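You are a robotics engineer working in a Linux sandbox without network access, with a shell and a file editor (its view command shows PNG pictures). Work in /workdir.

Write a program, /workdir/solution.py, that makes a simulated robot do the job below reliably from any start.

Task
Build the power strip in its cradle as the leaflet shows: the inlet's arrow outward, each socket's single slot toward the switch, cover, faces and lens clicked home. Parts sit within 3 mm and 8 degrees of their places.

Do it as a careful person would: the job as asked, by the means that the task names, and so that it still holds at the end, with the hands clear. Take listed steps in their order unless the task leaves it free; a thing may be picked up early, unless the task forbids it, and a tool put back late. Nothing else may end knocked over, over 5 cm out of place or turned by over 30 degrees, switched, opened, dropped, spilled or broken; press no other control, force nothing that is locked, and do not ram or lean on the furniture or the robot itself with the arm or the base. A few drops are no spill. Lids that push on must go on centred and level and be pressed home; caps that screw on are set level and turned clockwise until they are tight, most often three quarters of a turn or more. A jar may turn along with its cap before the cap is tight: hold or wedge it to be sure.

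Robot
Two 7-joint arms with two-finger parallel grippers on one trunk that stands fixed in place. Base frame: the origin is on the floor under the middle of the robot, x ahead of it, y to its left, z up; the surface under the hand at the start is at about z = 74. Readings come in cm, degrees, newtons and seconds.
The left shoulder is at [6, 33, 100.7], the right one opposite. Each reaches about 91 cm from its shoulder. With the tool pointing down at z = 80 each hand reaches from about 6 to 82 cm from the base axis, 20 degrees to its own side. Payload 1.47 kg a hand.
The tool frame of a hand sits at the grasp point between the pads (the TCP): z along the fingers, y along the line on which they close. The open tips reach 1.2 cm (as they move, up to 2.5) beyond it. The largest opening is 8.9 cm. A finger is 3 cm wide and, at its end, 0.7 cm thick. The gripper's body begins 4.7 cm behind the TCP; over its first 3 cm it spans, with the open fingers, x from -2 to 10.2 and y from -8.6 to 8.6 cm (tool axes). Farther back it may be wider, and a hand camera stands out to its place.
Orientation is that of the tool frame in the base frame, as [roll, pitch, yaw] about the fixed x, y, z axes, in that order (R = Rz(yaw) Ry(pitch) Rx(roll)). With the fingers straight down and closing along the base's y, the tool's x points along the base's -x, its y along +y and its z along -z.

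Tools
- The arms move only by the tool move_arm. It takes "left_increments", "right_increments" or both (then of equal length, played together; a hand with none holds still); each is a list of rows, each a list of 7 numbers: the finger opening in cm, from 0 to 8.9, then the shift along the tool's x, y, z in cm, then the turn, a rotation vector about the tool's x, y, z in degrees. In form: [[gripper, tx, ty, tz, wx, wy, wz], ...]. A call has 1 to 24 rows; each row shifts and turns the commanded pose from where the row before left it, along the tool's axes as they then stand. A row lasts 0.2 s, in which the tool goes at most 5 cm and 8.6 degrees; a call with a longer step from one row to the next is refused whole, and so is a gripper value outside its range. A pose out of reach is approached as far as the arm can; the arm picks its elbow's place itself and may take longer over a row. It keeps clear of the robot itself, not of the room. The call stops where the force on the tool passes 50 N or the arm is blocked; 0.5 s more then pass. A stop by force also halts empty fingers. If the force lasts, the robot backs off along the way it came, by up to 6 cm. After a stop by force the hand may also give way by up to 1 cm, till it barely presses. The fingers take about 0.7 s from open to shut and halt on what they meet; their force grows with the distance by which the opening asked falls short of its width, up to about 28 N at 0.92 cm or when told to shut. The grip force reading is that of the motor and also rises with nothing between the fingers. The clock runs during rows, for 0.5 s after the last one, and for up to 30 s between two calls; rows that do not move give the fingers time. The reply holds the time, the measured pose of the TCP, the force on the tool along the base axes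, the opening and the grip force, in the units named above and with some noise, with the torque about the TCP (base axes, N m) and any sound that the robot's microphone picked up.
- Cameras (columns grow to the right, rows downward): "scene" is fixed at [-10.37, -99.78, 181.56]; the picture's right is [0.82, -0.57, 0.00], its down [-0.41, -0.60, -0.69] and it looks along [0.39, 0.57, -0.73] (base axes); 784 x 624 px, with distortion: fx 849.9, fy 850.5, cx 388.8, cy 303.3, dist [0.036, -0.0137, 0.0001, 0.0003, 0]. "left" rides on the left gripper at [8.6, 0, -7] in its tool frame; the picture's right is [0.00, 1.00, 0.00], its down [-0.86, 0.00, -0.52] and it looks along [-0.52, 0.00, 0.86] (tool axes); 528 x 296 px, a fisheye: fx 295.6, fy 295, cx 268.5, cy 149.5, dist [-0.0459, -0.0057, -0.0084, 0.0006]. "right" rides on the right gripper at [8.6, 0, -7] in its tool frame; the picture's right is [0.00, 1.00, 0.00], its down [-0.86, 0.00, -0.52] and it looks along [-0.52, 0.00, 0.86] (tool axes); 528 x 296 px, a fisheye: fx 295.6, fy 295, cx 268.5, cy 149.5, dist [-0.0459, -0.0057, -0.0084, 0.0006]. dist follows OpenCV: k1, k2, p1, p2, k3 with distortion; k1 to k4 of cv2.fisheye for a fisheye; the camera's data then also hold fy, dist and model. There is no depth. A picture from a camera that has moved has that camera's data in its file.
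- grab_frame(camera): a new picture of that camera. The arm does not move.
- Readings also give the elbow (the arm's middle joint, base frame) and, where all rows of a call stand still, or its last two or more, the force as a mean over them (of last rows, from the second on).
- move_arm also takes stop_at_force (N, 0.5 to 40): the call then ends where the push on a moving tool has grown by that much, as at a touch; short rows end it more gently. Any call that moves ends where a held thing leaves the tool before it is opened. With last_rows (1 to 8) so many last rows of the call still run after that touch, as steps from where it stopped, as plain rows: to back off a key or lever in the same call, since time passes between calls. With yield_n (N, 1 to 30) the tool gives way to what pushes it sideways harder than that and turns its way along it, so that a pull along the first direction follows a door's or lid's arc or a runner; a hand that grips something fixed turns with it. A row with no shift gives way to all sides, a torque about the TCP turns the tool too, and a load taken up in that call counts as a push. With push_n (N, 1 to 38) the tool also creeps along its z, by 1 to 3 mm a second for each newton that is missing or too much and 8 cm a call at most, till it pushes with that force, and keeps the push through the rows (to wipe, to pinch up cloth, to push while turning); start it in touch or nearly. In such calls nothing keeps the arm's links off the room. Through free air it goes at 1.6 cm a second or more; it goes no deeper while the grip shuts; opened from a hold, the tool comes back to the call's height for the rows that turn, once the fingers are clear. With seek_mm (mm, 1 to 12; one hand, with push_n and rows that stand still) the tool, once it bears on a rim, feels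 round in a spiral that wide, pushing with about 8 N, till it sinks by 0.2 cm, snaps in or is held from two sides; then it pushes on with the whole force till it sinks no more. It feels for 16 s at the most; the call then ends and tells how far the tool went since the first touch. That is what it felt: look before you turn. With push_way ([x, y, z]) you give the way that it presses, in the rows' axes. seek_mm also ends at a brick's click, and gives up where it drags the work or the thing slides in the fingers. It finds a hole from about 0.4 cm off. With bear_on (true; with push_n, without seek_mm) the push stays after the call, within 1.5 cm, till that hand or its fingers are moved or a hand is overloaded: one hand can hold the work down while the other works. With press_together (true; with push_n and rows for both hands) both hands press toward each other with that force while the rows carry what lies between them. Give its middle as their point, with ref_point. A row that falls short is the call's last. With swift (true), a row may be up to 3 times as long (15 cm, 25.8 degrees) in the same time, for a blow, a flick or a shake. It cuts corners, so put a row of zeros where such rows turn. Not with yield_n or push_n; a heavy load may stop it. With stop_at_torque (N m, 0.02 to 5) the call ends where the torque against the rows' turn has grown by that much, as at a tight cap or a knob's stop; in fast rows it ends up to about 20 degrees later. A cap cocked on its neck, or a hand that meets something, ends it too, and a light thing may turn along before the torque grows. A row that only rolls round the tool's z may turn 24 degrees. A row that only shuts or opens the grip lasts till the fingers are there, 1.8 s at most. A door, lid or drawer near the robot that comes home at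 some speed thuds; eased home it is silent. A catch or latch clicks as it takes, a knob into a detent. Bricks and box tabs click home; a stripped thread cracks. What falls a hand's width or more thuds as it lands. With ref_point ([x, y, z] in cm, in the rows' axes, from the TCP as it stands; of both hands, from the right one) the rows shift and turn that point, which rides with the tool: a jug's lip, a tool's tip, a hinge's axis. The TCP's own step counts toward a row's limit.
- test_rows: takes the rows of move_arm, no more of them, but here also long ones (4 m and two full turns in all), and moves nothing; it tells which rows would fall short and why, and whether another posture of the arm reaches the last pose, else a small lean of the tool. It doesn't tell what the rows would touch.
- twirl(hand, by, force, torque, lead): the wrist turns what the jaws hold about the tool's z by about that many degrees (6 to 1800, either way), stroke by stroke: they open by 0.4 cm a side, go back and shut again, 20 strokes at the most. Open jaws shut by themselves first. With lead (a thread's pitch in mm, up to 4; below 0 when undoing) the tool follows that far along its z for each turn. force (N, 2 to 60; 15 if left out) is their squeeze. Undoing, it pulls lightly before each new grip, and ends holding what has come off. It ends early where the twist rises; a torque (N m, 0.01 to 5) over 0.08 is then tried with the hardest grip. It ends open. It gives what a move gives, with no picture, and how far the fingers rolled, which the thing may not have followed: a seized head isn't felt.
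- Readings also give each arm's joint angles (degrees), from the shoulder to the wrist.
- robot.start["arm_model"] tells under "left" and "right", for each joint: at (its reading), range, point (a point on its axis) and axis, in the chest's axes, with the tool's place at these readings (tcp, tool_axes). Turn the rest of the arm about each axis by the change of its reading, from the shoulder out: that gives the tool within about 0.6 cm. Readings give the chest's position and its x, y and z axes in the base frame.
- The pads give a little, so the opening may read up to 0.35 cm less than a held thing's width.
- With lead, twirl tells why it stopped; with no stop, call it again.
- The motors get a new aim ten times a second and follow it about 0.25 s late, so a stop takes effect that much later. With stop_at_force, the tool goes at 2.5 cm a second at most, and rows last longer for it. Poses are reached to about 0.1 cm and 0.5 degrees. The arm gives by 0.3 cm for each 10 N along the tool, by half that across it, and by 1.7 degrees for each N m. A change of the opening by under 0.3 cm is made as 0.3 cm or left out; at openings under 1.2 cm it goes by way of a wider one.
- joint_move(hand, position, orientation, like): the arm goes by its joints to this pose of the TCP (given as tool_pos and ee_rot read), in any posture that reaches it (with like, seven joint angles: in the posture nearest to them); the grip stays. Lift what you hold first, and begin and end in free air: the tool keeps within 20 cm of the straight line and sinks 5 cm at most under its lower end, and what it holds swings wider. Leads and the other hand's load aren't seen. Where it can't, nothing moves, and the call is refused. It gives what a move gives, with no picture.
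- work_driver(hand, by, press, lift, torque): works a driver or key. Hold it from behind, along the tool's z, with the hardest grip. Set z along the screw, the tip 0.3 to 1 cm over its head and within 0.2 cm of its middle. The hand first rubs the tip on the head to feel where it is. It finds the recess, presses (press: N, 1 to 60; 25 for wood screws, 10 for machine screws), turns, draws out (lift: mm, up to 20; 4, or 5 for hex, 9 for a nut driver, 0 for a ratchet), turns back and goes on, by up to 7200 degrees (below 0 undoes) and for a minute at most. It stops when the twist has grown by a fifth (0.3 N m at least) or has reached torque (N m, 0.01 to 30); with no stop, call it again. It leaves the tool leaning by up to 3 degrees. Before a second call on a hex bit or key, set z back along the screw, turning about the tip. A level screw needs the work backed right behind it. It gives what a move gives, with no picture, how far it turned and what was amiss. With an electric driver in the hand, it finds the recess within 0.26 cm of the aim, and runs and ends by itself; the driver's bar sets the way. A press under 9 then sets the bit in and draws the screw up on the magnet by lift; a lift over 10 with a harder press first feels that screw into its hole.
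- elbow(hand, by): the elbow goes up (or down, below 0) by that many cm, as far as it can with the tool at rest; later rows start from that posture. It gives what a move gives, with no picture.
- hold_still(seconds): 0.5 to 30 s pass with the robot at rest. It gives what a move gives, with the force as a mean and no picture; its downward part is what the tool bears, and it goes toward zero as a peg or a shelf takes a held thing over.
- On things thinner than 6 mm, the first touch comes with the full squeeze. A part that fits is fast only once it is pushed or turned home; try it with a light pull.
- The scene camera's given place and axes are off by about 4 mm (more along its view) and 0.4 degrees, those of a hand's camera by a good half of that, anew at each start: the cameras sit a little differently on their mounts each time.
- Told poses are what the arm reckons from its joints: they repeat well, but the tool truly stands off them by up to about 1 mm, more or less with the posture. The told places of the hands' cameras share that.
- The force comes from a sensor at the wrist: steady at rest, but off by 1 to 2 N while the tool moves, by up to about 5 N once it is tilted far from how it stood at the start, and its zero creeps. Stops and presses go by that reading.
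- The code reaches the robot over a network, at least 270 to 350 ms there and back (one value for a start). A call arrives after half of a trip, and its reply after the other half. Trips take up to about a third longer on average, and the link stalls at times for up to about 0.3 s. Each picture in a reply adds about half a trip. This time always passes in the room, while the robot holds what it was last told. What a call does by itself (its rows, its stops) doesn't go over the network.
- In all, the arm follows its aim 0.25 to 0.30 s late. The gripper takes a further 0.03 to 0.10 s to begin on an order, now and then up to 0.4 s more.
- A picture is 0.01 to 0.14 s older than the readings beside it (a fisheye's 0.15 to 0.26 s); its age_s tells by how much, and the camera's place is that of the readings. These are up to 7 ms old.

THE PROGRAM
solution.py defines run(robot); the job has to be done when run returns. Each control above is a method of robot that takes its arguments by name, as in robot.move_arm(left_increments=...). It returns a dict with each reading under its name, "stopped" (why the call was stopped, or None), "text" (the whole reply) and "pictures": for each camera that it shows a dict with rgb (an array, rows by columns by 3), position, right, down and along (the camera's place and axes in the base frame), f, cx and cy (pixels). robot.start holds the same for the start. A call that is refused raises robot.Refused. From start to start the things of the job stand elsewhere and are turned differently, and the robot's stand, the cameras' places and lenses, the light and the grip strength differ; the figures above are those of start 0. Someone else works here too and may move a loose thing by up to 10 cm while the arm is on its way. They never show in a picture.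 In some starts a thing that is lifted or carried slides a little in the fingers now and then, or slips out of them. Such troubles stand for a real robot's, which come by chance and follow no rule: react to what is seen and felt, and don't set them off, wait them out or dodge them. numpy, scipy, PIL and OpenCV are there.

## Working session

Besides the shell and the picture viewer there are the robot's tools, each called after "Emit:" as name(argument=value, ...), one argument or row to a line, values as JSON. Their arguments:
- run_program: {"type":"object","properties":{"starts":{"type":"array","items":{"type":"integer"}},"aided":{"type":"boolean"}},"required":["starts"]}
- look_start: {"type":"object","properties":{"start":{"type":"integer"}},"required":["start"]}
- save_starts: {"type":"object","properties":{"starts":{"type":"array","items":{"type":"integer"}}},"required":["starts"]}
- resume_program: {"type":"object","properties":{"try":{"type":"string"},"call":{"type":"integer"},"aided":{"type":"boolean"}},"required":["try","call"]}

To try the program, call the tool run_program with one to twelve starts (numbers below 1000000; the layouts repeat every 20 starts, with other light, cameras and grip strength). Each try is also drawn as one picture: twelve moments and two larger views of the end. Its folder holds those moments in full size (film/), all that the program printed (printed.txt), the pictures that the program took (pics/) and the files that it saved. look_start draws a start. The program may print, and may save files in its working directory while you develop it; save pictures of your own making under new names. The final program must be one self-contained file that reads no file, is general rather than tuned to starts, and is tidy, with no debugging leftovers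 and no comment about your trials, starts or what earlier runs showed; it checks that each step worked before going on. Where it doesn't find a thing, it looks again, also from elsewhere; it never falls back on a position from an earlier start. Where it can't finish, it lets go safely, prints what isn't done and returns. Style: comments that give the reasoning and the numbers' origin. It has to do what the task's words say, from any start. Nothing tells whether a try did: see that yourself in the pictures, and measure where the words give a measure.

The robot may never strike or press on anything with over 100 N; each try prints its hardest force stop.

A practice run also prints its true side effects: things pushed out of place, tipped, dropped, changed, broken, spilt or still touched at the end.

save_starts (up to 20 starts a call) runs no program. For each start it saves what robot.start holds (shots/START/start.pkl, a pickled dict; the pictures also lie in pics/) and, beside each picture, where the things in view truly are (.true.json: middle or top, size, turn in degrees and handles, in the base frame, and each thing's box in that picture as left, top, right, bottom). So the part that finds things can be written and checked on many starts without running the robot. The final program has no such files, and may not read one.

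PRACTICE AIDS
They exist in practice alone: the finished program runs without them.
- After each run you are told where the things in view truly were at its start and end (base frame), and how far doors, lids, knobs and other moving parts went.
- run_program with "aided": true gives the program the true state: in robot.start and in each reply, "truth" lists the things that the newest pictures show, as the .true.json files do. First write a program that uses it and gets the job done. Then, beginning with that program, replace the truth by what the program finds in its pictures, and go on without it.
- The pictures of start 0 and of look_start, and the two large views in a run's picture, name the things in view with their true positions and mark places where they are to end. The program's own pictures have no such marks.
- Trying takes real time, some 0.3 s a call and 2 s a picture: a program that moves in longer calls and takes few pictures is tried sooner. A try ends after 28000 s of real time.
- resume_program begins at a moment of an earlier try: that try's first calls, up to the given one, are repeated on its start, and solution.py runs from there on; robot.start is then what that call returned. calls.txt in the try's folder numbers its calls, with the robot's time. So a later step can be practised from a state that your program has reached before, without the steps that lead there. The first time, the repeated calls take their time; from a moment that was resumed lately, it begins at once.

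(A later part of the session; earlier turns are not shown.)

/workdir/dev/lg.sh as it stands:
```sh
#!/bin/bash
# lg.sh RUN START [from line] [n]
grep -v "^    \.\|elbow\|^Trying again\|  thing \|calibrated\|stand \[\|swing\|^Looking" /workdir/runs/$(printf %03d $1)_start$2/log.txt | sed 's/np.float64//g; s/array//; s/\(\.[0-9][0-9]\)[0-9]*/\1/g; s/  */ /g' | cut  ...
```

```bash
cd /workdir; grep -n "" runs/036_start11/log.txt | sed -n '/\[141\] DROPPED/,/\[148\] TROUBLE/p' | cut -c1-200 | sed 's/  */ /g'; dev/lg.sh 36 11 1 999 | sed -n '/^\[170\] stray/,/^\[224\]/p'; echo ==13; dev/lg.sh 36 13 1 999 | sed -n '/^\[215\] PLAN/,/^\[325\]/p'
```

```text
159:[141] DROPPED rail 4 [49.88 -8.32 80.99]
160:Looking in its seat: the rail slipped out of the fingers
161:[141] TROUBLE the rail slipped out of the fingers over its seat
162: .142 r 1 [49.88 -6.09 84.46] off [ 0. 0. 0. -0. 0. -0.] F [0. 0.2 0.2] w 1.08 J [ -9. 116. 118.] 
163: .143 r 1 [49.88 -6.09 84.47] off [ 0. 0. 0.01 -0. 0. -0. ] F [0. 0.3 0.2] w 8.88 J [ -9. 116. 118.] 
164:[144] strip [-0.01 0. -0.01] 0.78
165:[144] after [ 0.06 0.09 0.04 0.5 -0.26 -0.21] 0.14 0.43
166: .145 r 1 [49.88 -6.09 84.46] off [ 0. 0. 0. -0. 0. -0.] F [0.1 0.2 0.1] w 0.0 J [ -9. 116. 118.] 
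167: .146 r 20 {'stop_at_force': 6.0} [49.84 -6.1 78.86] off [-0.04 -0.01 0.13 -0. 0. -0. ] F [-0.2 0.2 0.2] w 0.0 J [ -8. 118. 117.] 
168: .147 r 16 {'stop_at_force': 33.0} [49.92 -5.95 77.83] off [ 0.04 0.14 1.41 -0.1 -0.3 -0.2 ] F [-10.8 -6.2 27.3] w 0.0 J [ -8. 118. 117.] 
169:[147] press_top -1.4 False
170: .148 r 2 [49.8 -6.09 79.44] off [-0.08 0. -1.39 0. -0.1 -0. ] F [-0.2 0.2 0. ] w 0.0 J [ -8. 118. 117.] 
171:[148] TROUBLE the right hand was stopped: the arm fell short 
[170] stray (([ 72.92, -61.02, 77.85]), (153.81), (348.74), [(0.62)])
[170] PLAN toppled rail set down right [ 72.92 -61.02 77.85] yaw 179.94 lean -0.0 1.11 2.91 [40. 0. 74.01]
[172] gone toppled rail [ 72.92 -61.02 77.85] ((-17.30), (-0.74), (1.0), (0.74), (1.0))
[184] stray (([ 81.62, -64.86, 75.46]), (170.48), (218.23), [(0.59)])
[184] PLAN toppled rail set down right [ 81.62 -64.86 75.46] yaw 0.41 lean -20.0 0.4 2.2 [40. 0. 74.01]
[187] close toppled rail [ 81.6 -65. 75.46] 0.15 0.51
[189] bottom [-0.02 -0.06 -0. ] 0.05 0.47
[191] held 0.0 [-0.01 0.01 0.04 -0.13 -0.09 -0.1 ]
[194] set down toppled rail -0.35 [-0.6 -0.4 0.8]
[197] PLAN toppled rail hand over right [40. 0. 74.86] yaw 90.41 lean -0.0 0.4 2.2 [36. -9.26 90.01]
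[200] gone toppled rail [40. 0. 74.86] ((-10.68), (-1.03), (1.0), (1.0), (0.91))
[223] stray (([ 39.48, -12.19, 74.79]), (0.88), (698.94), [(0.67)])
[223] PLAN rail insert right [ 39.48 -12.2 74.86] yaw 103.04 lean -0.0 0.4 2.2 [49.9 -8.34 75.06]
[226] close rail [ 39.42 -12.19 74.86] 103.16 0.89
[228] bottom [-0.02 0.02 0. ] -0.11 0.79
[229] held 0.39 [-0.06 0.04 -0.04 -0.2 -0.1 0.05]
[234] load [ 0. -0.03 0. -0.01 -0.02 -0.09 0. ] 0.78 [-0.02 -0.03 -0. -0.01 -0.54 -0.09 0. ] 0.78 across -0.01
[234] strip [-0.09 -0.03 -0.02] 0.73
[235] touch rail [ 0.05 -0.01 0.05] [-0.02 0.19 -0.02] [0. 0.2 0.6]
[236] pressed rail [0. 0.02 0.05] [-0.02 0.19 -0.02] [-0.5 -0.2 0.9]
[236] seated rail right [ 0.01 0.05 -0.05 0.19 -0.02 0.02] [0. 0.] -0.11
[240] strip [-0.04 -0.04 -0. ] 0.76
[240] after [-0.02 0. -0.02 -0.01 0. 0.16] 0.04 0.83
[240] STATE step 2 time 650.7
[240] PLAN rail insert right [ 56.38 -40.93 75.26] yaw -178.32 lean -0.0 0.4 2.2 [53.7 -8.33 75.06]
[243] close rail [ 56.26 -40.85 75.26] 1.88 0.9
[245] bottom [-0.03 -0.03 0. ] 0.0 0.82
[246] held 0.39 [0.04 0.04 0.01 0.3 0.3 0.02]
[248] DROPPED rail 2 [53.77 -8.36 80.77]
[248] TROUBLE the rail slipped out of the fingers over its seat
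[251] strip [-0.02 -0.05 0.03] 0.67
[251] after [-0.49 0.34 0.32 -0.08 0.18 -0.12] 0.71 0.35
[251] TROUBLE the rail is not home 
[266] stray (([ 55.8 , -15.28, 75.77]), (97.00), (780.70), [(0.75)])
[266] PLAN toppled rail set down right [ 55.8 -15.28 75.77] yaw -68.76 lean -10.0 1.7 3.5 [40. 0. 74.01]
[268] close toppled rail [ 55.76 -15.28 75.77] 111.27 0.64
[270] bottom [0.02 0.01 0. ] -0.04 0.7
[272] held 1.73 [-0.01 0.01 -0.3 -0.01 0.08 0.07]
[275] set down toppled rail 0.15 [-0.4 -0.4 0.3]
[278] PLAN toppled rail hand over right [40. 0. 74.21] yaw 111.24 lean -0.0 1.7 3.5 [36. -5.36 90.01]
[282] close toppled rail [40.02 -0.03 74.21] 111.81 0.86
[285] bottom [-0.02 0.01 -0. ] -0.14 0.77
[287] held 1.73 [ 0.03 0.01 -0.13 0. 0.1 0.13]
[293] bottom [ 0.12 -0.04 0. ] -0.14 0.83
[294] held 0.39 [ 0.11 0.04 0.01 0.2 -0. 0.14]
[300] load [-0.02 -0.01 -0. -0. 0.02 0.02 0. ] 0.85 [-0.02 -0.01 -0.01 -0. -0.02 0.02 0. ] 0.85 across -0.02
[300] strip [ 0.11 -0.16 -0.11] 0.65
[301] touch rail [-0.02 -0. -0.02] [-0.28 -0.1 0.15] [ 0.1 -0.8 2.1]
[302] pressed rail [ 0.01 -0.02 -0.02] [-0.28 -0.1 0.05] [ 0.3 -0.8 2.6]
[302] seated rail left [-0.02 -0.01 0.02 -0.1 -0.28 -0.05] [0. 0.] -0.09
[306] strip [ 0.12 -0.17 -0.21] 0.68
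[306] after [-0.01 0.01 0.05 -0.18 0.08 0.15] 0.06 0.81
[306] STATE step 3 time 810.6
[306] PLAN inlet insert left [47.65 40.02 75.51] yaw 107.0 lean -0.0 2.2 4.0 [51.72 10.88 75.06]
[310] close inlet [47.76 39.94 75.51] 18.09 0.79
[312] bottom [-0.03 0.02 -0. ] -0.1 0.76
[313] held 2.21 [-0.03 -0.03 -0.04 -0.2 0.1 0.41]
[317] load [-0.03 -0.01 -0. -0. 0.03 -0.01 0.11] 0.84 [-0.12 -0.01 0.11 -0.01 0.15 -0. 0. ] 0.85 across -0.02
[317] strip [ 0.19 -0.18 -0.21] 0.71
[318] touch inlet [0.02 0.01 0.05] [0.2 0.03 0.38] [-0.1 -1.3 2.9]
[319] pressed inlet [ 0.02 -0.02 0.04] [ 0.21 -0.07 0.38] [-1.1 -1. 4.2]
[319] seated inlet left [-0.04 -0.01 -0.04 -0.21 -0.07 -0.38] [0. 0.] 89.79
[323] strip [ 0.21 -0.2 -0.24] 0.69
[323] after [-0.04 0.16 0.2 4.46 0.77 -0.14] 0.37 0.72
[326] press_top 0.09 False
[327] STATE step 4 time 857.3
[327] PLAN switch insert left [42.7 44.94 76.21] yaw 56.88 lean -0.0 2.6 4.4 [51.74 6.88 75.06]
[329] close switch [42.71 44.77 76.21] 55.74 0.86
[331] bottom [-0.07 0.03 -0. ] -0.44 0.78
[332] held 2.6 [ 0.07 0.17 -0.07 -0.1 0.2 0.7 ]
[336] load [ 0. -0.03 -0. -0.03 -0.02 -0.01 -0.08] 0.62 [-0.03 -0.02 -0.09 -0.08 -2.13 -0. -0. ] 0.7 across -0.08
[336] strip [ 0.21 -0.19 -0.24] 0.73
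[337] touch switch [-0. 0.02 0.67] [ 0.23 -0.01 0.41] [ 0. -1.2 0.3]
[339] pressed switch [ 0.04 -0.04 0.16] [ 0.53 -0.21 0.12] [-1.1 -1.1 2.4]
[339] seated switch left [ 0.03 -0.04 -0.16 0.22 -0.53 -0.11] [0. 0.] 179.76
[343] strip [ 0.21 -0.09 -0.37] 0.7
[343] after [ 0.06 -0.06 0.08 -0.24 -0.93 -0.05] 0.13 0.81
[343] STATE step 5 time 889.3
[343] PLAN resistor insert left [70.88 8.08 74.51] yaw 25.23 lean -0.0 1.0 2.8 [51.75 3.48 75.91]
[345] close resistor [71.03 7.96 74.51] 114.84 0.85
[347] bottom [-0.08 -0.09 0. ] 0.39 0.81
[349] held 0.99 [-0.01 0.01 -0.07 0. 0.1 0.27]
[353] load [-0.04 -0. -0. 0. 0.01 0. 0.06] 0.67 [-0.09 -0.01 0.06 -0. 0.42 -0. 0. ] 0.7 across -0.03
[353] strip [ 0.19 -0.08 -0.31] 0.65
[354] touch resistor [ 0.03 -0.05 0.2 ] [ 0.1 -0.11 0.48] [ 0.4 -0.9 1.9]
[354] seated resistor left [ 0.03 0.05 -0.2 0.1 0.11 -0.48] [0. 0.] -90.31
[358] strip [ 0.19 -0.07 -0.27] 0.68
[358] after [-0.1 -0.01 -0. -1.67 0.46 0.53] 0.11 0.73
[358] STATE step 6 time 919.0
[358] PLAN contact block insert left [63.14 27.91 75.03] yaw 118.78 lean -0.0 3.0 4.8 [ 51.83 -16.32 75.06]
[361] close contact block [63.04 27.83 75.03] 30.41 0.59
[363] bottom [-0.03 -0.03 -0. ] -0.05 0.53
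[364] held 2.99 [-0. 0.02 0.05 -0.1 -0.1 0.04]
[368] load [-0.01 -0.01 -0. -0.01 -0.24 0. 0.02] 0.59 [-0.03 -0.01 0.01 0. -0.98 -0.01 0. ] 0.59 across -0.01
[368] strip [ 0.11 -0.1 -0.28] 0.71
[369] touch contact block [-0.03 -0.04 0.29] [ 0.29 -0.06 0.14] [-0.5 -1.5 1.2]
[370] pressed contact block [ 0.03 -0.07 0.06] [0.09 0.14 0.14] [-0.2 -1.1 2.1]
[370] seated contact block left [ 0. 0.11 -0.06 0.09 -0.14 -0.14] [0. 0.] -90.28
[374] strip [ 0.09 -0.17 -0.25] 0.72
[374] after [ 0.03 -0.01 0.05 0.38 -1.81 -0.15] 0.11 0.51
[374] STATE step 7 time 950.4
[374] PLAN contact block insert left [38.63 35.58 75.03] yaw 144.45 lean -0.0 3.0 4.8 [ 51.81 -11.12 75.06]
[377] close contact block [38.59 35.59 75.03] 54.2 0.52
[379] bottom [-0.02 0.01 0. ] -0.41 0.46
[380] held 2.99 [-0.1 0.07 -0.02 -0.3 -0.2 0.61]
[384] load [-0.01 -0.01 -0. 0. -0.11 -0.01 0.02] 0.58 [-0.02 -0.01 0.01 -0.01 -0.5 -0. 0. ] 0.59 across -0.01
[384] strip [ 0.12 -0.14 -0.29] 0.61
[385] touch contact block [ 0.04 -0. 0.4 ] [ 0. -0.3 0.27] [-0.5 -1. 1.3]
[386] pressed contact block [0. 0.01 0.4 ] [ 0. -0.2 0.27] [-2.4 -0.2 2.7]
[388] load [-0. -0. 0. 0. -0.08 -0.01 0.02] 0.58 [-0.02 -0. 0.02 0. -0.35 -0. 0. ] 0.58 across -0.0
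[388] strip [ 0.13 -0.18 -0.32] 0.64
[389] touch contact block [ 0.01 -0.04 0.09] [ 0.01 -0.22 0.31] [ 0. -0.8 2.1]
[390] pressed contact block [ 0.09 -0.01 0.06] [ 0.01 -0.22 0.31] [-0.6 -0.4 2.8]
[390] seated contact block left [ 0. 0.05 -0.06 0.01 0.22 -0.31] [-0.1 0. ] -90.34
[394] strip [ 0.1 -0.18 -0.33] 0.67
[394] after [-0.02 -0.02 0.03 0.23 -0.37 0.7 ] 0.07 0.54
[394] STATE step 8 time 992.3
[394] PLAN contact block insert left [53.96 33.66 75.03] yaw -178.22 lean -0.0 3.0 4.8 [51.79 -5.92 75.06]
[397] close contact block [53.91 33.75 75.03] 91.42 0.59
[399] bottom [-0.02 -0.04 0. ] 0.34 0.5
[400] held 2.99 [-0.08 0.07 -0.02 0. -0.2 -0.16]
[404] load [-0.02 -0.01 -0. 0.01 -0.14 -0.02 -0.01] 0.58 [-0.02 -0.01 -0.02 0.01 -0.55 -0.02 0. ] 0.58 across -0.02
[404] strip [ 0.16 -0.2 -0.38] 0.62
[405] touch contact block [0.05 0.02 0.05] [ 0.2 -0.36 0.06] [-0.2 -1.3 2. ]
[406] pressed contact block [ 0.03 -0.05 0.02] [ 0.31 -0.16 0.16] [-0.4 -1.4 2.3]
[406] seated contact block left [-0.02 0.03 -0.02 0.31 0.16 -0.16] [-0.1 0. ] -90.39
[410] strip [ 0.17 -0.19 -0.28] 0.63
[410] after [ 0. 0.01 0.03 0.55 -0.36 0.4 ] 0.06 0.58
[410] STATE step 9 time 1025.9
[410] PLAN contact block insert left [47.15 18.53 75.03] yaw 157.23 lean -0.0 3.0 4.8 [51.77 -0.72 75.06]
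[413] close contact block [47.12 18.43 75.03] -112.58 0.59
[415] bottom [-0.06 0.02 0. ] -0.22 0.5
[416] held 2.99 [-0.06 0.02 -0.09 -0.1 -0.2 0.5 ]
[420] load [ 0.02 -0.01 0. -0. -0.17 0.01 0.02] 0.59 [ 0. -0.01 0.02 -0.01 -0.83 0.01 0. ] 0.61 across 0.02
[420] strip [ 0.17 -0.12 -0.3 ] 0.55
[421] touch contact block [ 0.06 -0.06 0.07] [-0.1 -0.03 0.45] [ 0.3 -1.8 1.7]
[422] pressed contact block [ 0.07 -0.05 0.09] [ 0.2 -0.13 0.15] [-0.5 -1.3 2.6]
[422] seated contact block left [ 0.03 0.11 -0.09 0.2 0.13 -0.15] [-0.1 0. ] -90.29
[426] strip [ 0.19 -0.18 -0.28] 0.61
[426] after [-0.02 -0.02 0.06 0.04 0.02 0.2 ] 0.07 0.54
[426] STATE step 10 time 1054.9
[426] PLAN shutter insert left [59.18 36.43 74.64] yaw 149.43 lean -0.0 2.0 3.8 [ 51.83 -16.32 76.76]
[429] close shutter [59.2 36.43 74.64] 149.84 0.74
[431] bottom [ 0.04 -0.01 -0. ] 0.11 0.85
[432] held 2.0 [ 0.08 -0.01 0.08 -0.3 -0.3 0.26]
[436] load [-0.06 -0.02 -0.01 0. 0.02 -0. 0.01] 0.81 [-0.06 -0.02 -0. 0. 0.1 -0. 0. ] 0.81 across -0.05
[436] strip [ 0.09 -0.17 -0.15] 0.54
[437] touch shutter [ 0.04 -0.1 0.16] [ 0.28 -0.2 0.12] [ 0.3 -1.2 2.4]
[438] pressed shutter [ 0.04 -0.12 -0.07] [-0.02 -0.3 0.12] [-1.6 0.4 4.4]
[438] seated shutter left [ 0.22 -0.08 0.08 0.3 0.02 -0.12] [0. 0.] 179.84
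[442] strip [ 0.1 -0.16 -0.2 ] 0.55
[442] after [-0.02 0. 0.09 -0.33 -1.83 0.21] 0.13 0.7
[442] STATE step 11 time 1087.8
[442] PLAN shutter insert left [45.62 28.72 74.64] yaw -171.96 lean -0.0 2.0 3.8 [ 51.81 -11.12 76.76]
[444] close shutter [45.62 28.78 74.64] 7.19 0.73
[446] bottom [ 0.05 -0.04 -0. ] 0.48 0.91
[447] held 2.0 [-0.01 0.08 0.06 -0.1 -0.4 -0.27]
[452] load [-0.03 -0.02 -0. 0. -0.03 -0.01 -0.02] 0.79 [-0. -0.02 -0.04 0.01 -0.73 -0.01 -0. ] 0.8 across -0.03
[452] strip [ 0.12 -0.2 -0.15] 0.54
[453] touch shutter [ 0.02 -0.09 0.16] [ 0.14 -0.3 0.03] [-0.3 -1.5 2.7]
[454] pressed shutter [ 0.08 -0.13 -0.06] [ 0.14 -0.3 0.03] [-0.7 -0.5 4.4]
[454] seated shutter left [ 0.22 -0.1 0.06 0.3 -0.14 -0.03] [0. 0.] 179.84
[458] strip [ 0.13 -0.18 -0.22] 0.56
[458] after [ 0.01 0.02 0.13 -0.12 1.31 0.26] 0.15 0.7
[458] STATE step 12 time 1122.2
[458] PLAN shutter insert left [54.89 23.57 74.64] yaw 91.68 lean -0.0 2.0 3.8 [51.79 -5.92 76.76]
[460] close shutter [54.88 23.6 74.64] 92.84 0.68
[462] bottom [-0.02 -0.03 0. ] -0.52 0.78
[463] held 2.0 [ 0.03 0.03 -0.08 -0.4 0.1 0.68]
[468] load [-0.01 -0.02 -0. -0.01 -0. 0.01 -0. ] 0.78 [-0. -0.02 -0. -0.01 0.02 0.01 0. ] 0.79 across -0.01
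[468] strip [ 0.13 -0.21 -0.21] 0.55
[469] touch shutter [ 0.05 -0.1 0.15] [ 0.1 -0.29 0.27] [-0.1 -1.3 1.8]
[470] pressed shutter [ 0.05 -0.04 0.07] [ 0.1 -0.29 0.27] [-0.9 -0.4 3. ]
[470] seated shutter left [ 0.14 -0.1 -0.07 0.29 -0.1 -0.27] [0. 0.] 179.8
[474] strip [ 0.13 -0.2 -0.27] 0.58
[474] after [-0. -0.01 0.14 -1.08 -1.85 0.46] 0.18 0.71
[474] STATE step 13 time 1154.1
[474] PLAN shutter set down left [81.3 20.52 74.64] yaw -68.79 lean -30.0 2.36 4.16 [40. 0. 74.01]
[477] close shutter [81.13 20.48 74.64] 89.77 0.87
[479] bottom [-0.07 0.06 -0. ] -0.66 0.66
[480] held 2.37 [ 0.01 -0.08 -0.08 0.85 -0. 0.6 ]
[483] set down shutter -0.02 [-0.5 -0.7 2.2]
[486] PLAN shutter insert left [40. 0. 74.64] yaw 56.46 lean -0.0 2.0 3.8 [51.77 -0.72 76.76]
[490] close shutter [39.99 -0.04 74.64] 57.59 0.81
[492] bottom [-0.02 -0.03 0. ] -0.46 0.84
[493] held 2.0 [ 0.06 0.05 0.02 -0.3 0.1 0.77]
[497] load [-0. -0.01 0. -0. -0.02 -0. 0.12] 0.78 [-0.12 -0.01 0.13 -0. -0.27 0. 0. ] 0.82 across -0.0
[497] strip [ 0.17 -0.2 -0.27] 0.56
[498] touch shutter [ 0.05 -0.1 0.17] [ 0.02 -0.4 0.34] [-0.3 -1.4 2.2]
[499] pressed shutter [ 0.03 -0.12 -0.06] [ 0.02 -0.4 0.34] [-1.1 -0.8 2.9]
[499] seated shutter left [ 0.22 -0.08 0.06 0.4 -0.02 -0.34] [0. 0.] 179.73
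[503] strip [ 0.16 -0.19 -0.36] 0.61
[503] after [-0.02 -0.01 0.11 -0.78 -0.44 0.07] 0.13 0.75
[503] STATE step 14 time 1226.1
[503] PLAN cover insert left [63.62 -4.44 75.56] yaw -90.79 lean -0.0 5.6 7.4 [51.78 -3.32 75.86]
[506] close cover [63.5 -4.59 75.56] -90.87 0.91
[508] bottom [ 0. 0.12 -0. ] 0.19 0.73
[510] held 5.59 [ 0.01 -0.01 0.03 -0. -0.1 0.18]
[512] DROPPED cover 2 [51.75 -3.33 80.96]
[512] TROUBLE the cover slipped out of the fingers over its seat
[515] strip [ 0.07 -0.03 -0.23] 0.9
[515] after [-5.74 0.74 -0.35 0.85 -0.13 -0.1 ] 5.82 0.66
[515] TROUBLE the cover is not home 
[537] stray (([67.99, -4.67, 75.8 ]), (162.74), (656.09), [(0.53)])
[537] PLAN toppled cover hand over right [67.99 -4.67 75.8 ] yaw 79.52 lean -0.0 5.6 8.29 [40. 3.32 90.01]
[541] close toppled cover [67.92 -4.63 75.8 ] 79.97 0.53
[543] bottom [-0.17 0.1 0. ] -0.1 0.5
[545] held 5.68 [ 0.02 0.05 0.02 -0.24 0.18 0.18]
[551] bottom [-0. -0.46 -0. ] -0.14 0.94
[553] held 3.04 [ 0. -0.01 0.01 -0.3 -0.2 0.12]
[558] set down toppled cover -0.05 [ 0. -1.4 1.3]
[581] stray (([40.21, -0.17, 76.76]), (90.42), (972.71), [(0.64)])
[581] PLAN toppled cover hand over right [40.23 -0.16 76.81] yaw -90.52 lean -0.0 3.1 4.9 [36. 26.11 90.01]
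[583] close toppled cover [40.03 -0.16 76.81] -90.26 0.96
[585] bottom [ 0.02 -0. -0. ] 0.02 0.91
[586] held 3.08 [ 0.07 -0.07 0.12 0.2 -0.2 0.14]
[592] bottom [ 0.38 -0.04 -0. ] -0.37 0.64
[594] held 5.59 [ 0.02 0.04 -0.02 0.1 0. -0.13]
[599] set down cover -0.05 [-0.7 -1.9 2.3]
[619] stray (([36.08, 23.99, 75.56]), (0.11), (1836.60), [(0.82)])
[619] PLAN cover insert left [36.07 23.99 75.56] yaw 89.9 lean -0.0 5.6 7.4 [51.78 -3.32 75.86]
[623] close cover [36.09 23.98 75.56] 89.86 0.88
[625] bottom [-0.03 -0.11 -0. ] 0.07 0.63
[626] held 5.59 [ 0.1 0.05 -0.01 -0.1 -0.1 0.07]
[631] load [-0.01 -0.01 0.02 -0.03 -0.24 0.08 0.01] 0.72 [-0.02 -0.01 0.04 -0.03 -0.23 0.09 0. ] 0.73 across 0.01
[631] strip [0. 0. 0.] 0.0
[632] touch cover [ 0.03 -0.03 0.16] [-0.24 -0.14 -0.12] [ 0. -1.9 1.5]
[633] pressed cover [-0.01 0.01 0. ] [-0.24 0.07 -0.32] [-1.1 -1.2 1.7]
< truncated lines 242-589 >
...t right [ 35.45 -12.07 75.58] yaw -88.65 lean -0.0 5.6 7.4 [ 46.81 -13.38 75.88]
[870] close cover [ 35.41 -12.08 75.58] -88.56 0.94
[872] bottom [0.06 0.03 0. ] 0.02 0.81
[873] held 5.6 [-0.01 0.05 -0.02 0.1 -0.1 0.13]
[877] load [-0.01 0.02 -0.01 -0.01 0.04 0.08 -0.01] 0.78 [-0.01 0.01 -0.03 -0. -0.01 0.08 -0. ] 0.78 across -0.02
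[877] strip [0. 0. 0.] 0.0
[878] touch cover [0.05 0.03 0.81] [-0.96 -0.11 0.12] [0.1 0.6 1.9]
[879] pressed cover [ 0.05 -0.01 0.81] [-0.66 -0.11 0.12] [-0.3 0.3 2.8]
[881] load [-0.06 0. -0. 0. -0.12 0.04 0. ] 0.4 [-0. -0.01 -0.02 -0.03 -2.39 -0.02 -0. ] 0.82 across -0.02
[881] strip [0. 0. 0.] 0.0
[882] touch cover [ 0.05 -0.12 1.21] [-0.76 0.07 -0.06] [0.4 0.1 0.2]
[884] load [-0.05 -0. 0.01 -0.01 -0.34 -0. 0.01] 0.66 [ 0.02 0. -0.01 -0.02 -1.11 -0.06 -0. ] 0.84 across 0.0
[884] strip [0. 0. 0.] 0.0
[885] touch cover [0.05 0.03 0.81] [-0.87 0.04 -0. ] [0.3 0.4 2.2]
[886] pressed cover [ 0.02 -0.03 0.79] [-0.77 -0.16 0.09] [-0.4 -0.1 2.2]
[888] load [-0.06 -0.02 -0.01 0. -0.19 0.02 0. ] 0.41 [-0.01 -0. -0.01 -0.02 -2.26 -0.01 0. ] 0.81 across -0.02
[888] strip [0. 0. 0.] 0.0
[889] touch cover [0.04 0.04 0.8 ] [-0.83 0.02 0.01] [0.2 0.2 2.4]
[890] pressed cover [0.02 0. 0.75] [-0.73 -0.18 0.09] [-0.5 0.1 2.7]
[892] load [-0.05 -0.01 -0.01 0.01 -0.26 -0.01 0. ] 0.47 [ 0.01 0. -0.03 -0.01 -2.4 -0.04 -0. ] 0.81 across -0.02
[892] strip [0. 0. 0.] 0.0
[893] touch cover [-0.01 0.07 0.8 ] [-1.03 -0.1 0.24] [-0.2 0.1 1.1]
[894] pressed cover [0.02 0. 0.79] [-0.73 -0.1 0.34] [-0.4 -0.6 2. ]
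[896] load [-0.05 -0.01 0. 0.01 -0.17 -0.04 0. ] 0.44 [ 0.01 0. -0.02 0. -2.36 -0.04 -0. ] 0.81 across -0.01
[896] strip [0. 0. 0.] 0.0
[897] touch cover [0.06 0.03 0.82] [-0.89 -0.3 -0.06] [0.6 1.5 1.5]
[898] pressed cover [0.11 0. 0.8 ] [-0.59 -0. 0.1 ] [-0.2 0.2 2. ]
[900] load [-0.05 -0. 0. 0.01 -0.05 -0.04 0. ] 0.42 [ 0.03 -0. -0.05 -0.02 -2.89 0.02 -0. ] 0.82 across -0.02
[900] strip [0. 0. 0.] 0.0
[901] touch cover [0.11 0. 1.31] [-0.97 -0.02 -0.02] [0. 0.4 1.7]
[903] load [ 0.02 0. 0.01 0.03 -0.41 -0.06 0.01] 0.74 [ 0.01 0. -0.01 0.01 -1.11 0. -0. ] 0.83 across 0.0
[903] strip [0. 0. 0.] 0.0
[904] touch cover [0.04 0.05 0.79] [-0.99 -0.01 -0.02] [-0.1 0.2 2.1]
[905] pressed cover [ 0.07 -0.01 0.8 ] [-0.69 -0.01 0.18] [-0.6 -1.1 1.8]
[907] load [ 0.01 -0.02 -0.01 0. 0.03 0.04 -0.01] 0.49 [ 0.03 -0.01 -0.03 -0.04 -2.6 0. -0. ] 0.82 across -0.0
[907] strip [0. 0. 0.] 0.0
[908] touch cover [-0.01 0.05 1.11] [-0.69 -0.05 0.17] [ 0.2 -0.3 1.2]
[909] pressed cover [0.01 0.1 0.83] [-0.39 -0.05 0.47] [-0.8 -0.7 1.9]
[911] load [ 0.01 -0.01 -0. -0. -0.06 0.03 -0. ] 0.49 [ 0.04 -0. -0.04 -0.01 -2.84 0.01 -0. ] 0.8 across -0.0
[911] strip [0. 0. 0.] 0.0
[912] touch cover [-0.04 -0.02 1.19] [-0.53 0.13 0.03] [-0.3 -0.4 0.9]
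[913] pressed cover [0.08 0.12 0.82] [-0.13 -0.15 0.03] [0.4 1.5 0.4]
[915] load [-0. 0. 0. 0.01 -0.05 -0.01 0. ] 0.43 [ 0.06 0.01 -0.06 0.01 -3.19 -0.03 -0. ] 0.79 across -0.0
[915] strip [0. 0. 0.] 0.0
[916] touch cover [ 0.08 -0.02 1.19] [-0.61 -0.15 0.16] [-0.6 -0.7 2.4]
[917] pressed cover [-0.07 0. 0.76] [-0.21 -0.06 0.3 ] [-1. -1.8 1.5]
[919] load [-0.01 -0.01 0.01 -0.04 -0.2 0.06 0.01] 0.62 [ 0.05 -0.02 -0.05 0.04 -2.4 -0.08 -0. ] 0.79 across 0.0
[919] strip [0. 0. 0.] 0.0
[920] touch cover [0.01 0.01 0.78] [-0.92 -0.15 -0.05] [-0.8 -1. 1.6]
[921] pressed cover [ 0.11 -0.04 0.78] [-0.32 -0.06 0.29] [-0.6 -1.6 1.1]
[922] TROUBLE the cover does not go into its place 
[926] set down cover -0.02 [-0.2 -1.4 0.3]
[950] stray (([ 36.01, -11.96, 75.58]), (0.12), (1910.26), [(0.87)])
[950] PLAN cover insert right [ 36.01 -11.96 75.58] yaw -89.95 lean -0.0 5.6 7.4 [ 46.81 -13.38 75.88]
[952] close cover [ 35.97 -11.96 75.58] -89.89 0.92
[954] bottom [ 0.01 -0.03 -0. ] -0.02 0.8
[955] held 5.6 [-0.01 0.08 -0.07 0.2 -0. 0.31]
[959] load [ 0.01 -0.01 -0. -0.01 -0.03 -0.02 -0. ] 0.15 [ 0.02 0.01 0.71 -0.02 2.51 -0.03 0. ] 0.84 across 0.51
[959] strip [0. 0. 0.] 0.0
[960] touch cover [0. 0.06 0.82] [-0.69 -0.02 -0.08] [0.8 0.7 1.8]
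[961] pressed cover [ 0.06 -0.01 0.82] [-0.59 0.08 -0.08] [0. 0.9 2.1]
[963] load [-0.06 0.01 -0.01 0. -0.18 -0.15 -0. ] 0.41 [-0.04 0. -0.02 -0.03 -2.61 -0.02 0. ] 0.83 across -0.04
[963] strip [0. 0. 0.] 0.0
[964] touch cover [0.04 0.11 1.06] [-0.31 -0.05 0.14] [0.2 1.4 0.3]
[965] pressed cover [0.08 0.04 0.79] [-0.21 0.15 0.24] [-0.1 0.6 1.5]
[967] load [-0.08 0. -0.01 0. -0.14 -0.04 0. ] 0.35 [-0.03 0. -0.03 -0.01 -2.97 -0.02 -0. ] 0.82 across -0.04
[967] strip [0. 0. 0.] 0.0
[968] touch cover [0.05 0.02 1.13] [-0.37 -0.26 -0.05] [ 0.5 0. -0.3]
[969] pressed cover [0.05 0.02 0.79] [-0.37 -0.06 0.16] [ 0.2 -0.1 1.2]
[971] load [-0.01 0.01 0. 0.01 -0.11 -0.09 0. ] 0.31 [-0.03 0. -0.02 0.02 -2.71 -0.05 0. ] 0.81 across -0.04
[971] strip [0. 0. 0.] 0.0
[972] touch cover [0.09 0.04 1.04] [-0.28 -0.24 0.19] [0. 1. 0.1]
[973] pressed cover [0.04 0.01 0.8 ] [-0.38 0.25 0.23] [-1. 0.4 2.1]
[975] load [ 0.03 -0. 0. 0. -0.11 0.01 0. ] 0.33 [-0.03 0. -0.03 0. -2.68 0.02 0. ] 0.84 across -0.04
[975] strip [0. 0. 0.] 0.0
[976] touch cover [-0. 0.11 1.02] [-0.26 -0.24 0.25] [ 0.3 -0.1 0. ]
[977] pressed cover [0. 0.01 0.78] [-0.16 -0.04 0.28] [0. 0.1 0.3]
[979] load [ 0.03 -0.03 -0. 0. -0.08 0.03 -0. ] 0.37 [ 0.02 -0.01 -0.05 -0.05 -3.06 0.01 -0. ] 0.84 across -0.02
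[979] strip [0. 0. 0.] 0.0
[980] touch cover [-0.01 0.08 0.84] [-0.42 0.01 -0.12] [1.7 2.3 0.9]
[981] pressed cover [ 0.02 -0.02 0.79] [ 0.18 -0.09 0.16] [ 0.6 -0.1 2.1]
[983] load [-0.01 0.02 -0. 0.01 -0.06 -0.08 0. ] 0.35 [-0.03 0.01 -0.02 0.02 -3.35 0.01 0. ] 0.85 across -0.04
[983] strip [0. 0. 0.] 0.0
[984] touch cover [-0.03 0.15 1.15] [-0.47 -0.17 0.24] [0. 0.3 0.6]
[985] pressed cover [0.06 0.11 0.83] [ 0.03 -0.07 0.26] [ 0.2 -0.2 0.8]
[987] load [-0.02 -0. -0. 0.02 -0.06 -0.05 0. ] 0.33 [-0. -0. -0.04 -0.01 -3.14 0.02 -0. ] 0.81 across -0.03
[987] strip [0. 0. 0.] 0.0
[988] touch cover [ 0.1 -0.01 0.75] [-0.61 -0.07 0.24] [ 0.2 -0.2 1.5]
[989] pressed cover [ 0.02 -0.03 0.71] [-0.21 0.21 0.34] [-1.1 -1.8 1.8]
[991] load [-0.04 0.01 -0.01 -0.03 -0.1 0.05 -0. ] 0.52 [ 0. -0.01 -0.07 0.01 -3.02 -0.02 -0. ] 0.75 across -0.05
[991] strip [ 0.01 -0. -0. ] 0.98
[992] touch cover [-0.01 0.1 1.11] [-0.53 0.12 0.14] [ 0. -0.7 0.1]
[993] pressed cover [0.01 0.03 0.84] [-0.03 0.3 0.21] [-0.9 -0.8 1.3]
[995] load [-0.03 -0.01 -0. 0.11 -0.03 -0.2 0. ] 0.58 [ 0.01 0.01 0.02 -0. -2.85 -0.01 0. ] 0.79 across 0.02
[995] strip [-0.02 0. -0.01] 0.97
[996] touch cover [-0.02 0.05 1.1 ] [-0.48 0.29 0.15] [-0.3 0. 0.2]
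[997] pressed cover [0.08 0.09 0.78] [-0.18 -0.17 0.25] [ 0.2 -0.6 0.9]
[999] load [ 0.03 0. 0. -0.09 -0.1 0.14 0. ] 0.42 [ 0.04 -0. -0.05 -0. -3.08 0.01 -0. ] 0.84 across -0.01
[999] strip [ 0.01 -0. -0.02] 0.97
[1000] touch cover [ 0.07 -0. 1.15] [-0.67 -0.08 0.08] [-0.1 0. 1.7]
[1001] pressed cover [-0.08 0.01 0.71] [-0.17 0.01 0.43] [-0.8 -1.8 2.1]
[1003] load [ 0. -0.03 -0.01 0.11 -0.01 -0.16 -0. ] 0.47 [ 0.02 0.02 0. 0.02 -2.58 -0.05 -0. ] 0.78 across 0.02
[1003] strip [0. 0. 0.01] 0.97
[1004] touch cover [0.06 0.03 0.69] [-0.55 -0.08 0.01] [ 0. -1.3 0.9]
[1005] pressed cover [ 0.1 -0.01 0.64] [ 0.15 -0.08 0.21] [-0.4 -1.8 0.7]
[1006] TROUBLE the cover does not go into its place 
[1010] set down cover -0.1 [-0.9 -3.5 2.4]
[1035] stray (([ 36.1 , -12.01, 75.56]), (0.13), (1896.38), [(0.87)])
[1035] PLAN cover insert right [ 36.1 -12. 75.58] yaw 90.24 lean -0.0 5.6 7.4 [ 46.81 -13.38 75.88]
[1039] close cover [ 36.08 -12.06 75.58] -89.7 0.88
[1041] bottom [0.02 0.01 0. ] -0.0 0.74
[1042] held 5.6 [ 0.02 -0.06 -0. 0. 0.3 0.2 ]
[1047] load [-0.01 0.02 -0.02 0.04 -0.06 0.05 -0.02] 0.76 [-0. 0.02 -0.05 0.05 -0.14 0.05 -0. ] 0.76 across -0.03
[1047] strip [0. 0. 0.] 0.0
[1048] touch cover [-0. 0.03 0.8 ] [-0.64 -0.24 0.04] [0.1 0.7 1.6]
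[1049] pressed cover [ 0.02 -0.02 0.8 ] [-0.44 -0.14 -0.06] [0. 0.9 1.7]
[1051] load [ 0.05 0.01 0.01 -0.01 -0.16 0.07 0.01] 0.43 [ 0.02 -0. -0.05 0.03 2.5 -0.04 -0. ] 0.69 across -0.02
[1051] strip [0. 0. 0.] 0.0
[1052] touch cover [0.08 0.03 0.86] [-0.55 0.13 0.29] [0.4 0.6 1.6]
[1053] pressed cover [0.01 0.01 0.81] [-0.25 0.13 0.29] [0.7 0.9 1. ]
[1055] load [ 0.07 0. 0.02 -0. 0.07 0.01 0.01] 0.39 [ 0.04 -0. -0.03 0.02 2.7 -0.09 -0. ] 0.75 across 0.01
[1055] strip [0. 0. 0.] 0.0
[1056] touch cover [0.02 0.05 0.87] [-0.54 0. 0.08] [0.2 1.2 1.6]
[1057] pressed cover [-0.02 0.01 0.83] [-0.64 -0.3 0.06] [0.1 1.3 1.6]
[1059] load [ 0.06 0. 0.01 -0.02 -0.04 0.02 0. ] 0.38 [ 0. 0. -0.03 0.01 2.33 0.02 -0. ] 0.74 across -0.02
[1059] strip [0. 0. 0.] 0.0
[1060] touch cover [0.01 0.02 1.03] [-0.18 -0.11 0.05] [0.2 0.2 0. ]
[1061] pressed cover [ 0.03 -0.04 0.82] [-0.18 -0.21 0.24] [-0.3 -0.2 1.8]
[1063] load [ 0.05 0. 0.02 -0.02 0.14 0.02 0.01] 0.39 [-0.01 0. -0.02 -0. 2.78 -0.01 -0. ] 0.7 across -0.02
[1063] strip [0. 0. 0.] 0.0
[1064] touch cover [ 0.05 -0.02 0.82] [-0.76 -0.01 0.18] [ 0.1 -0.2 1.8]
[1065] pressed cover [0.08 0.04 0.79] [-0.26 -0.11 0.26] [-0.5 -0.2 2. ]
[1067] load [ 0.06 0.02 0.01 -0.03 0.12 -0.06 0. ] 0.37 [-0.02 0. -0.03 0.03 2.71 0.01 -0. ] 0.7 across -0.04
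[1067] strip [0. 0. 0.] 0.0
[1068] touch cover [-0. 0.04 0.81] [-0.77 -0.23 0.43] [ 0.1 -0.3 1.1]
[1069] pressed cover [0.03 0.04 0.82] [-0.37 -0.23 0.53] [-0.2 0.3 0.7]
[1071] load [ 0.04 0. 0.01 -0. 0.27 -0.01 0.01] 0.34 [-0.03 0. -0.03 0. 2.51 -0.07 0. ] 0.73 across -0.04
[1071] strip [0. 0. 0.] 0.0
[1072] touch cover [ 0.02 -0. 1.08] [-0.68 -0.15 0.12] [-0.3 -0.5 0.4]
[1073] pressed cover [0.01 0.02 0.75] [-0.38 -0.15 0.32] [0.4 0.1 0.7]
[1075] load [ 0.02 -0.01 0.01 0. 0.42 0.02 0.01] 0.28 [-0.03 -0. -0.03 0. 2.46 0.03 0. ] 0.74 across -0.04
[1075] strip [0. 0. 0.] 0.0
[1076] touch cover [ 0.01 -0.04 1.32] [-0.55 -0.14 0.19] [0.2 0. 0.9]
[1078] load [ 0.02 0. 0.01 -0. 0.22 0.01 0. ] 0.37 [-0.02 0. -0.01 0.05 1.06 -0. 0. ] 0.71 across -0.02
[1078] strip [0. 0. 0.] 0.0
[1079] touch cover [ 0.08 -0.07 0.79] [-0.61 -0.19 0.17] [ 0.2 -0.2 1. ]
[1080] pressed cover [ 0.05 -0.04 0.76] [-0.31 -0.1 0.4 ] [-0.6 -0.7 1.9]
[1082] load [-0. 0. -0. -0.01 0.02 -0. -0. ] 0.17 [-0.16 0.04 0.07 0.12 2.52 0.14 0. ] 0.71 across -0.06
[1082] strip [0. 0. 0.] 0.0
[1083] touch cover [-0.01 -0.04 0.92] [-0.42 0.02 0.31] [-0.5 0. 0.2]
[1084] pressed cover [0. 0.05 0.69] [-0.02 0.02 0.31] [-2.1 0.4 2.7]
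[1086] load [0. 0.01 0. 0.01 0.16 0.02 0. ] 0.19 [ 0.01 -0.04 -0.1 0.01 3.02 -0.08 -0. ] 0.69 across -0.07
[1086] strip [0. 0. 0.] 0.0
[1087] touch cover [-0. 0.1 0.84] [-0.54 -0.02 -0.01] [ 0. -0.1 1.9]
[1088] pressed cover [0.07 0. 0.8 ] [-0.14 -0.21 0.2 ] [-0.5 -0.6 1.7]
[1090] load [ 0.02 -0.02 0.01 -0.01 0.31 -0.01 0. ] 0.22 [-0.06 0.01 -0.05 0.01 2.93 -0.01 0. ] 0.77 across -0.08
[1090] strip [0. 0. 0.] 0.0
[1091] touch cover [-0.09 0.07 1.04] [-0.37 -0.32 0.27] [-0.3 -0.3 -0.7]
[1092] pressed cover [0.03 0.06 0.81] [-0.17 -0.32 0.27] [-0.6 -1. 0.7]
[1093] TROUBLE the cover does not go into its place 
[1098] set down cover -0.07 [-0.7 -2.3 1.7]
[1121] stray (([ 36.13, -12. , 75.54]), (0.16), (1871.01), [(0.86)])
[1121] PLAN cover insert right [ 36.13 -12. 75.58] yaw 90.61 lean -0.0 5.6 7.4 [ 46.81 -13.38 75.88]
[1125] close cover [ 36.12 -12.03 75.58] -89.34 0.87
[1127] bottom [ 0.03 -0. 0. ] -0.02 0.77
[1128] held 5.6 [0. 0.03 0.14 0. 0.1 0.06]
[1132] load [-0.02 -0.01 0. 0. 0.03 -0. 0. ] 0.12 [ 0.05 0.01 0.38 0.04 -1.9 -0.1 0. ] 0.77 across 0.3
[1132] strip [0. 0. 0.] 0.0
[1133] touch cover [0.06 0.02 0.83] [-0.8 -0.04 0.19] [0.4 1.1 1.9]
[1134] pressed cover [0.02 0.03 0.8 ] [-0.4 -0.14 0.29] [-0.1 0.5 1.3]
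[1136] load [ 0.03 -0.02 0.01 -0.01 0.08 0.05 0. ] 0.42 [ 0.03 0. -0.03 0.06 2.44 0.01 -0. ] 0.75 across 0.0
[1136] strip [0. 0. 0.] 0.0
[1137] touch cover [0.04 0.09 0.89] [-0.74 0.2 0.28] [0.4 0.9 1.3]
[1138] pressed cover [0.07 0. 0.81] [-0.14 0. 0.58] [-0.1 0.1 2.4]
[1140] load [ 0.04 -0.04 0.01 -0.01 -0.02 0.02 0. ] 0.4 [ 0. -0. -0.02 0.03 2.67 0.01 -0. ] 0.75 across -0.01
[1140] strip [0. 0. 0.] 0.0
[1141] touch cover [ 0.01 -0.01 1.15] [-0.41 0.07 0.18] [0.5 0.4 0.7]
[1142] pressed cover [0.04 0.12 0.82] [-0.21 0.07 0.18] [0.3 1.1 1.1]
[1144] load [ 0.07 0. 0.01 -0.02 -0.05 0.01 0. ] 0.39 [ 0.05 0. -0.03 0.05 2.6 -0. -0. ] 0.84 across 0.01
[1144] strip [0. 0. 0.] 0.0
[1145] touch cover [0.06 0.05 0.83] [-0.71 0.11 0.3 ] [0.3 0.6 1.7]
[1146] pressed cover [0.03 0. 0.79] [-0.21 0.11 0.4 ] [-0.2 -0.2 1.5]
[1148] load [ 0.06 0. 0.01 -0.02 0.01 0.04 0. ] 0.4 [ 0.03 -0. -0.03 0.03 2.65 0. -0. ] 0.82 across 0.0
[1148] strip [0. 0. 0.] 0.0
[1149] touch cover [0.1 0.01 0.83] [-0.56 0.18 -0.08] [-0.2 0. 1.6]
[1150] pressed cover [ 0.04 -0.03 0.82] [-0.36 0.08 -0.09] [-0.2 0.3 1.1]
[1152] load [ 0. -0.01 0.02 0. 0.34 0.03 0.01] 0.36 [ 0.01 -0. -0.03 0.04 2.58 0.02 -0. ] 0.74 across -0.01
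[1152] strip [0. 0. 0.] 0.0
[1153] touch cover [0.04 0.02 1.17] [-0.24 -0.25 0.04] [ 0.3 -0.3 -0.1]
[1154] pressed cover [-0.03 0.05 0.83] [-0.44 -0.16 0.46] [0.1 0. 0.8]
[1156] load [ 0.06 -0.02 0.01 0. 0.04 0.03 0. ] 0.35 [ 0. 0. -0.03 -0.01 2.48 -0.06 -0. ] 0.72 across -0.02
[1156] strip [0. 0. 0.] 0.0
[1157] touch cover [ 0.03 -0.01 1.1 ] [-0.82 -0.07 0.15] [ 0. -0.3 1.3]
[1158] pressed cover [0.09 0. 0.76] [-0.32 -0.07 0.55] [-0.1 -0.7 1.3]
[1160] load [ 0.06 -0.01 0.01 0.01 0.23 0.05 0. ] 0.34 [-0. 0. -0.03 0.03 2.57 -0.01 -0. ] 0.75 across -0.02
[1160] strip [0. 0. 0.] 0.0
[1161] touch cover [ 0.12 -0.06 1.25] [-0.49 0.1 -0.08] [-0.2 0.6 1.6]
[1163] load [ 0.03 0.02 0. 0.1 0.71 0.25 -0. ] 0.66 [-0. 0. -0.01 0.05 1.2 0.03 -0. ] 0.74 across -0.01
[1163] strip [0. 0. 0.] 0.0
[1164] touch cover [ 0.01 -0.07 0.82] [-0.58 -0.04 -0.15] [0.1 0.2 1.5]
[1165] pressed cover [ 0.04 -0.04 0.77] [-0.08 -0.13 0.02] [ 0.1 -0.2 0.5]
[1167] load [ 0.08 0.02 0.02 -0.02 0.31 0.01 0.01] 0.36 [-0.01 -0. -0.03 0.02 2.85 0.03 -0. ] 0.73 across -0.03
[1167] strip [0. 0. 0.] 0.0
[1168] touch cover [ 0.04 -0.06 1.16] [-0.63 -0.43 -0.01] [ 0. -0.5 1. ]
[1169] pressed cover [ 0.12 -0.03 1.06] [-0.13 0.23 0.23] [ 0.1 -1.1 -0.6]
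[1171] load [ 0.01 0.01 0. -0.03 0.27 -0.07 0. ] 0.32 [-0.03 0.01 -0.04 -0.04 1.71 -0.09 -0. ] 0.77 across -0.05
[1171] strip [0. 0. 0.] 0.0
[1172] touch cover [-0. 0.11 0.85] [-0.63 -0.33 0.03] [-0.3 -0.3 1.2]
[1173] pressed cover [ 0.08 -0.03 0.82] [-0.13 -0.42 0.29] [-0.8 -1.3 1.3]
[1175] load [-0.01 0. -0. -0.03 0.05 -0.03 0. ] 0.2 [-0.03 0. -0.03 0.03 2.85 0.1 -0. ] 0.75 across -0.04
[1175] strip [0. 0. 0.] 0.0
[1176] touch cover [0.03 0.03 1.29] [-0.79 -0.05 0.15] [-0.1 -0.7 1.3]
[1177] TROUBLE the cover does not go into its place 
[1178] Traceback (most recent call last):
 File "solution.py", line 2234, in run
 action()
 ~~~~~~^^
 File "solution.py", line 2221, in build
 self.attempt(self.fit_part, *STEPS[self.done])
 ~~~~~~~~~~~~^^^^^^^^^^^^^^^^^^^^^^^^^^^^^^^^^^
 File "solution.py", line 2207, in attempt
 raise Trouble(trouble) from None
<run_path>.Trouble: the cover does not go into its place

Stopped: the cover does not go into its place
[1182] set down cover -0.1 [-0.5 -1.6 0.1]
Not done: cover (1), socket face (4), lens (1)
```

```bash
cd /workdir; echo ==16; dev/lg.sh 36 16 1 999 | sed -n '/^\[257\] PLAN/,/^\[350\]/p' | head -30;  dev/lg.sh 36 16 1 9999 | tail -n +150 | grep -v "stray\|close\|PLAN rail insert" | head -20; echo ==8;  dev/lg.sh 36 8 1 999 | sed -n '/^\[178\] PLAN/,/^\[192\]/p'; dev/lg.sh 36 8 1 999 | sed -n '/^\[220\] PLAN/,/^\[258\]/p'
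```

```text
==16
[257] PLAN toppled rail hand over left [ 53.01 -26.52 76.05] yaw -93.27 lean -0.0 1.7 3.5 [44. 1.36 90.01]
[263] close toppled rail [ 52.95 -26.5 76.05] 86.39 0.76
[265] bottom [-0.02 -0.08 0. ] -0.2 0.68
[267] held 1.87 [-0.06 -0.3 -0.34 0.7 0.04 -0.29]
[277] TROUBLE the fingers met something beside the rail 
[280] TROUBLE the toppled rail slipped out of the fingers 
[303] stray (([40.09, 4.2 , 74.63]), (2.50), (759.61), [(0.70)])
[303] PLAN rail insert right [40.09 4.19 74.86] yaw -90.47 lean -0.0 0.4 2.2 [ 53.76 -23.42 75.06]
[305] close rail [40.02 4.14 74.86] -90.15 0.82
[326] stray (([40.07, 4.15, 74.73]), (0.86), (892.57), [(0.77)])
[326] PLAN rail insert right [40.07 4.15 74.86] yaw 89.6 lean -0.0 0.4 2.2 [ 53.76 -23.42 75.06]
[329] close rail [40.04 4.11 74.86] 89.86 0.76
[350] stray (([40.04, 4.09, 74.66]), (0.95), (876.50), [(0.76)])
[862] TROUBLE the rail could not be fitted 
[1013] TROUBLE the rail could not be fitted 
[1014] Traceback (most recent call last):
 File "solution.py", line 2234, in run
 action()
 ~~~~~~^^
 File "solution.py", line 2221, in build
 self.attempt(self.fit_part, *STEPS[self.done])
 ~~~~~~~~~~~~^^^^^^^^^^^^^^^^^^^^^^^^^^^^^^^^^^
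 File "solution.py", line 2207, in attempt
 raise Trouble(trouble) from None
<run_path>.Trouble: the rail could not be fitted

Stopped: the rail could not be fitted
Not done: rail (1), inlet (1), switch (1), resistor (1), contact block (4), shutter (4), cover (1), socket face (4), lens (1)
==8
[178] PLAN toppled rail set down right [ 27.66 -14.04 74.89] yaw 84.9 lean -0.0 0.92 2.72 [32. 0. 74.02]
[181] close toppled rail [ 27.59 -14.07 74.89] 84.92 0.5
[184] bottom [0.03 0. 0. ] -0.02 0.36
[184] TROUBLE the toppled rail is not between the fingers 
[185] PLAN toppled rail set down right [ 27.59 -14.07 74.89] yaw 84.92 lean -0.0 0.92 2.72 [32. 0. 74.02]
[188] close toppled rail [ 27.63 -14.07 74.89] 85.04 0.53
[191] bottom [-0.01 0.02 0. ] -0.13 0.37
[191] TROUBLE the toppled rail is not between the fingers 
[192] PLAN toppled rail set down right [ 27.63 -14.07 74.89] yaw -94.96 lean -0.0 0.92 2.72 [32. 0. 74.02]
[220] PLAN toppled rail set down right [ 27.64 -14.07 74.89] yaw -95.3 lean -0.0 0.92 2.72 [32. 0. 74.02]
[223] close toppled rail [ 27.62 -14.08 74.89] 84.84 0.56
[226] bottom [0.03 0.02 0. ] 0.14 0.39
[227] held 0.4 [ 0.05 0.07 0.13 -0.1 0. 0.13]
[230] set down toppled rail -0.03 [-0.5 -0.4 2.7]
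[258] stray (([32.05, -0.04, 74.96]), (0.83), (895.07), [(0.77)])
```

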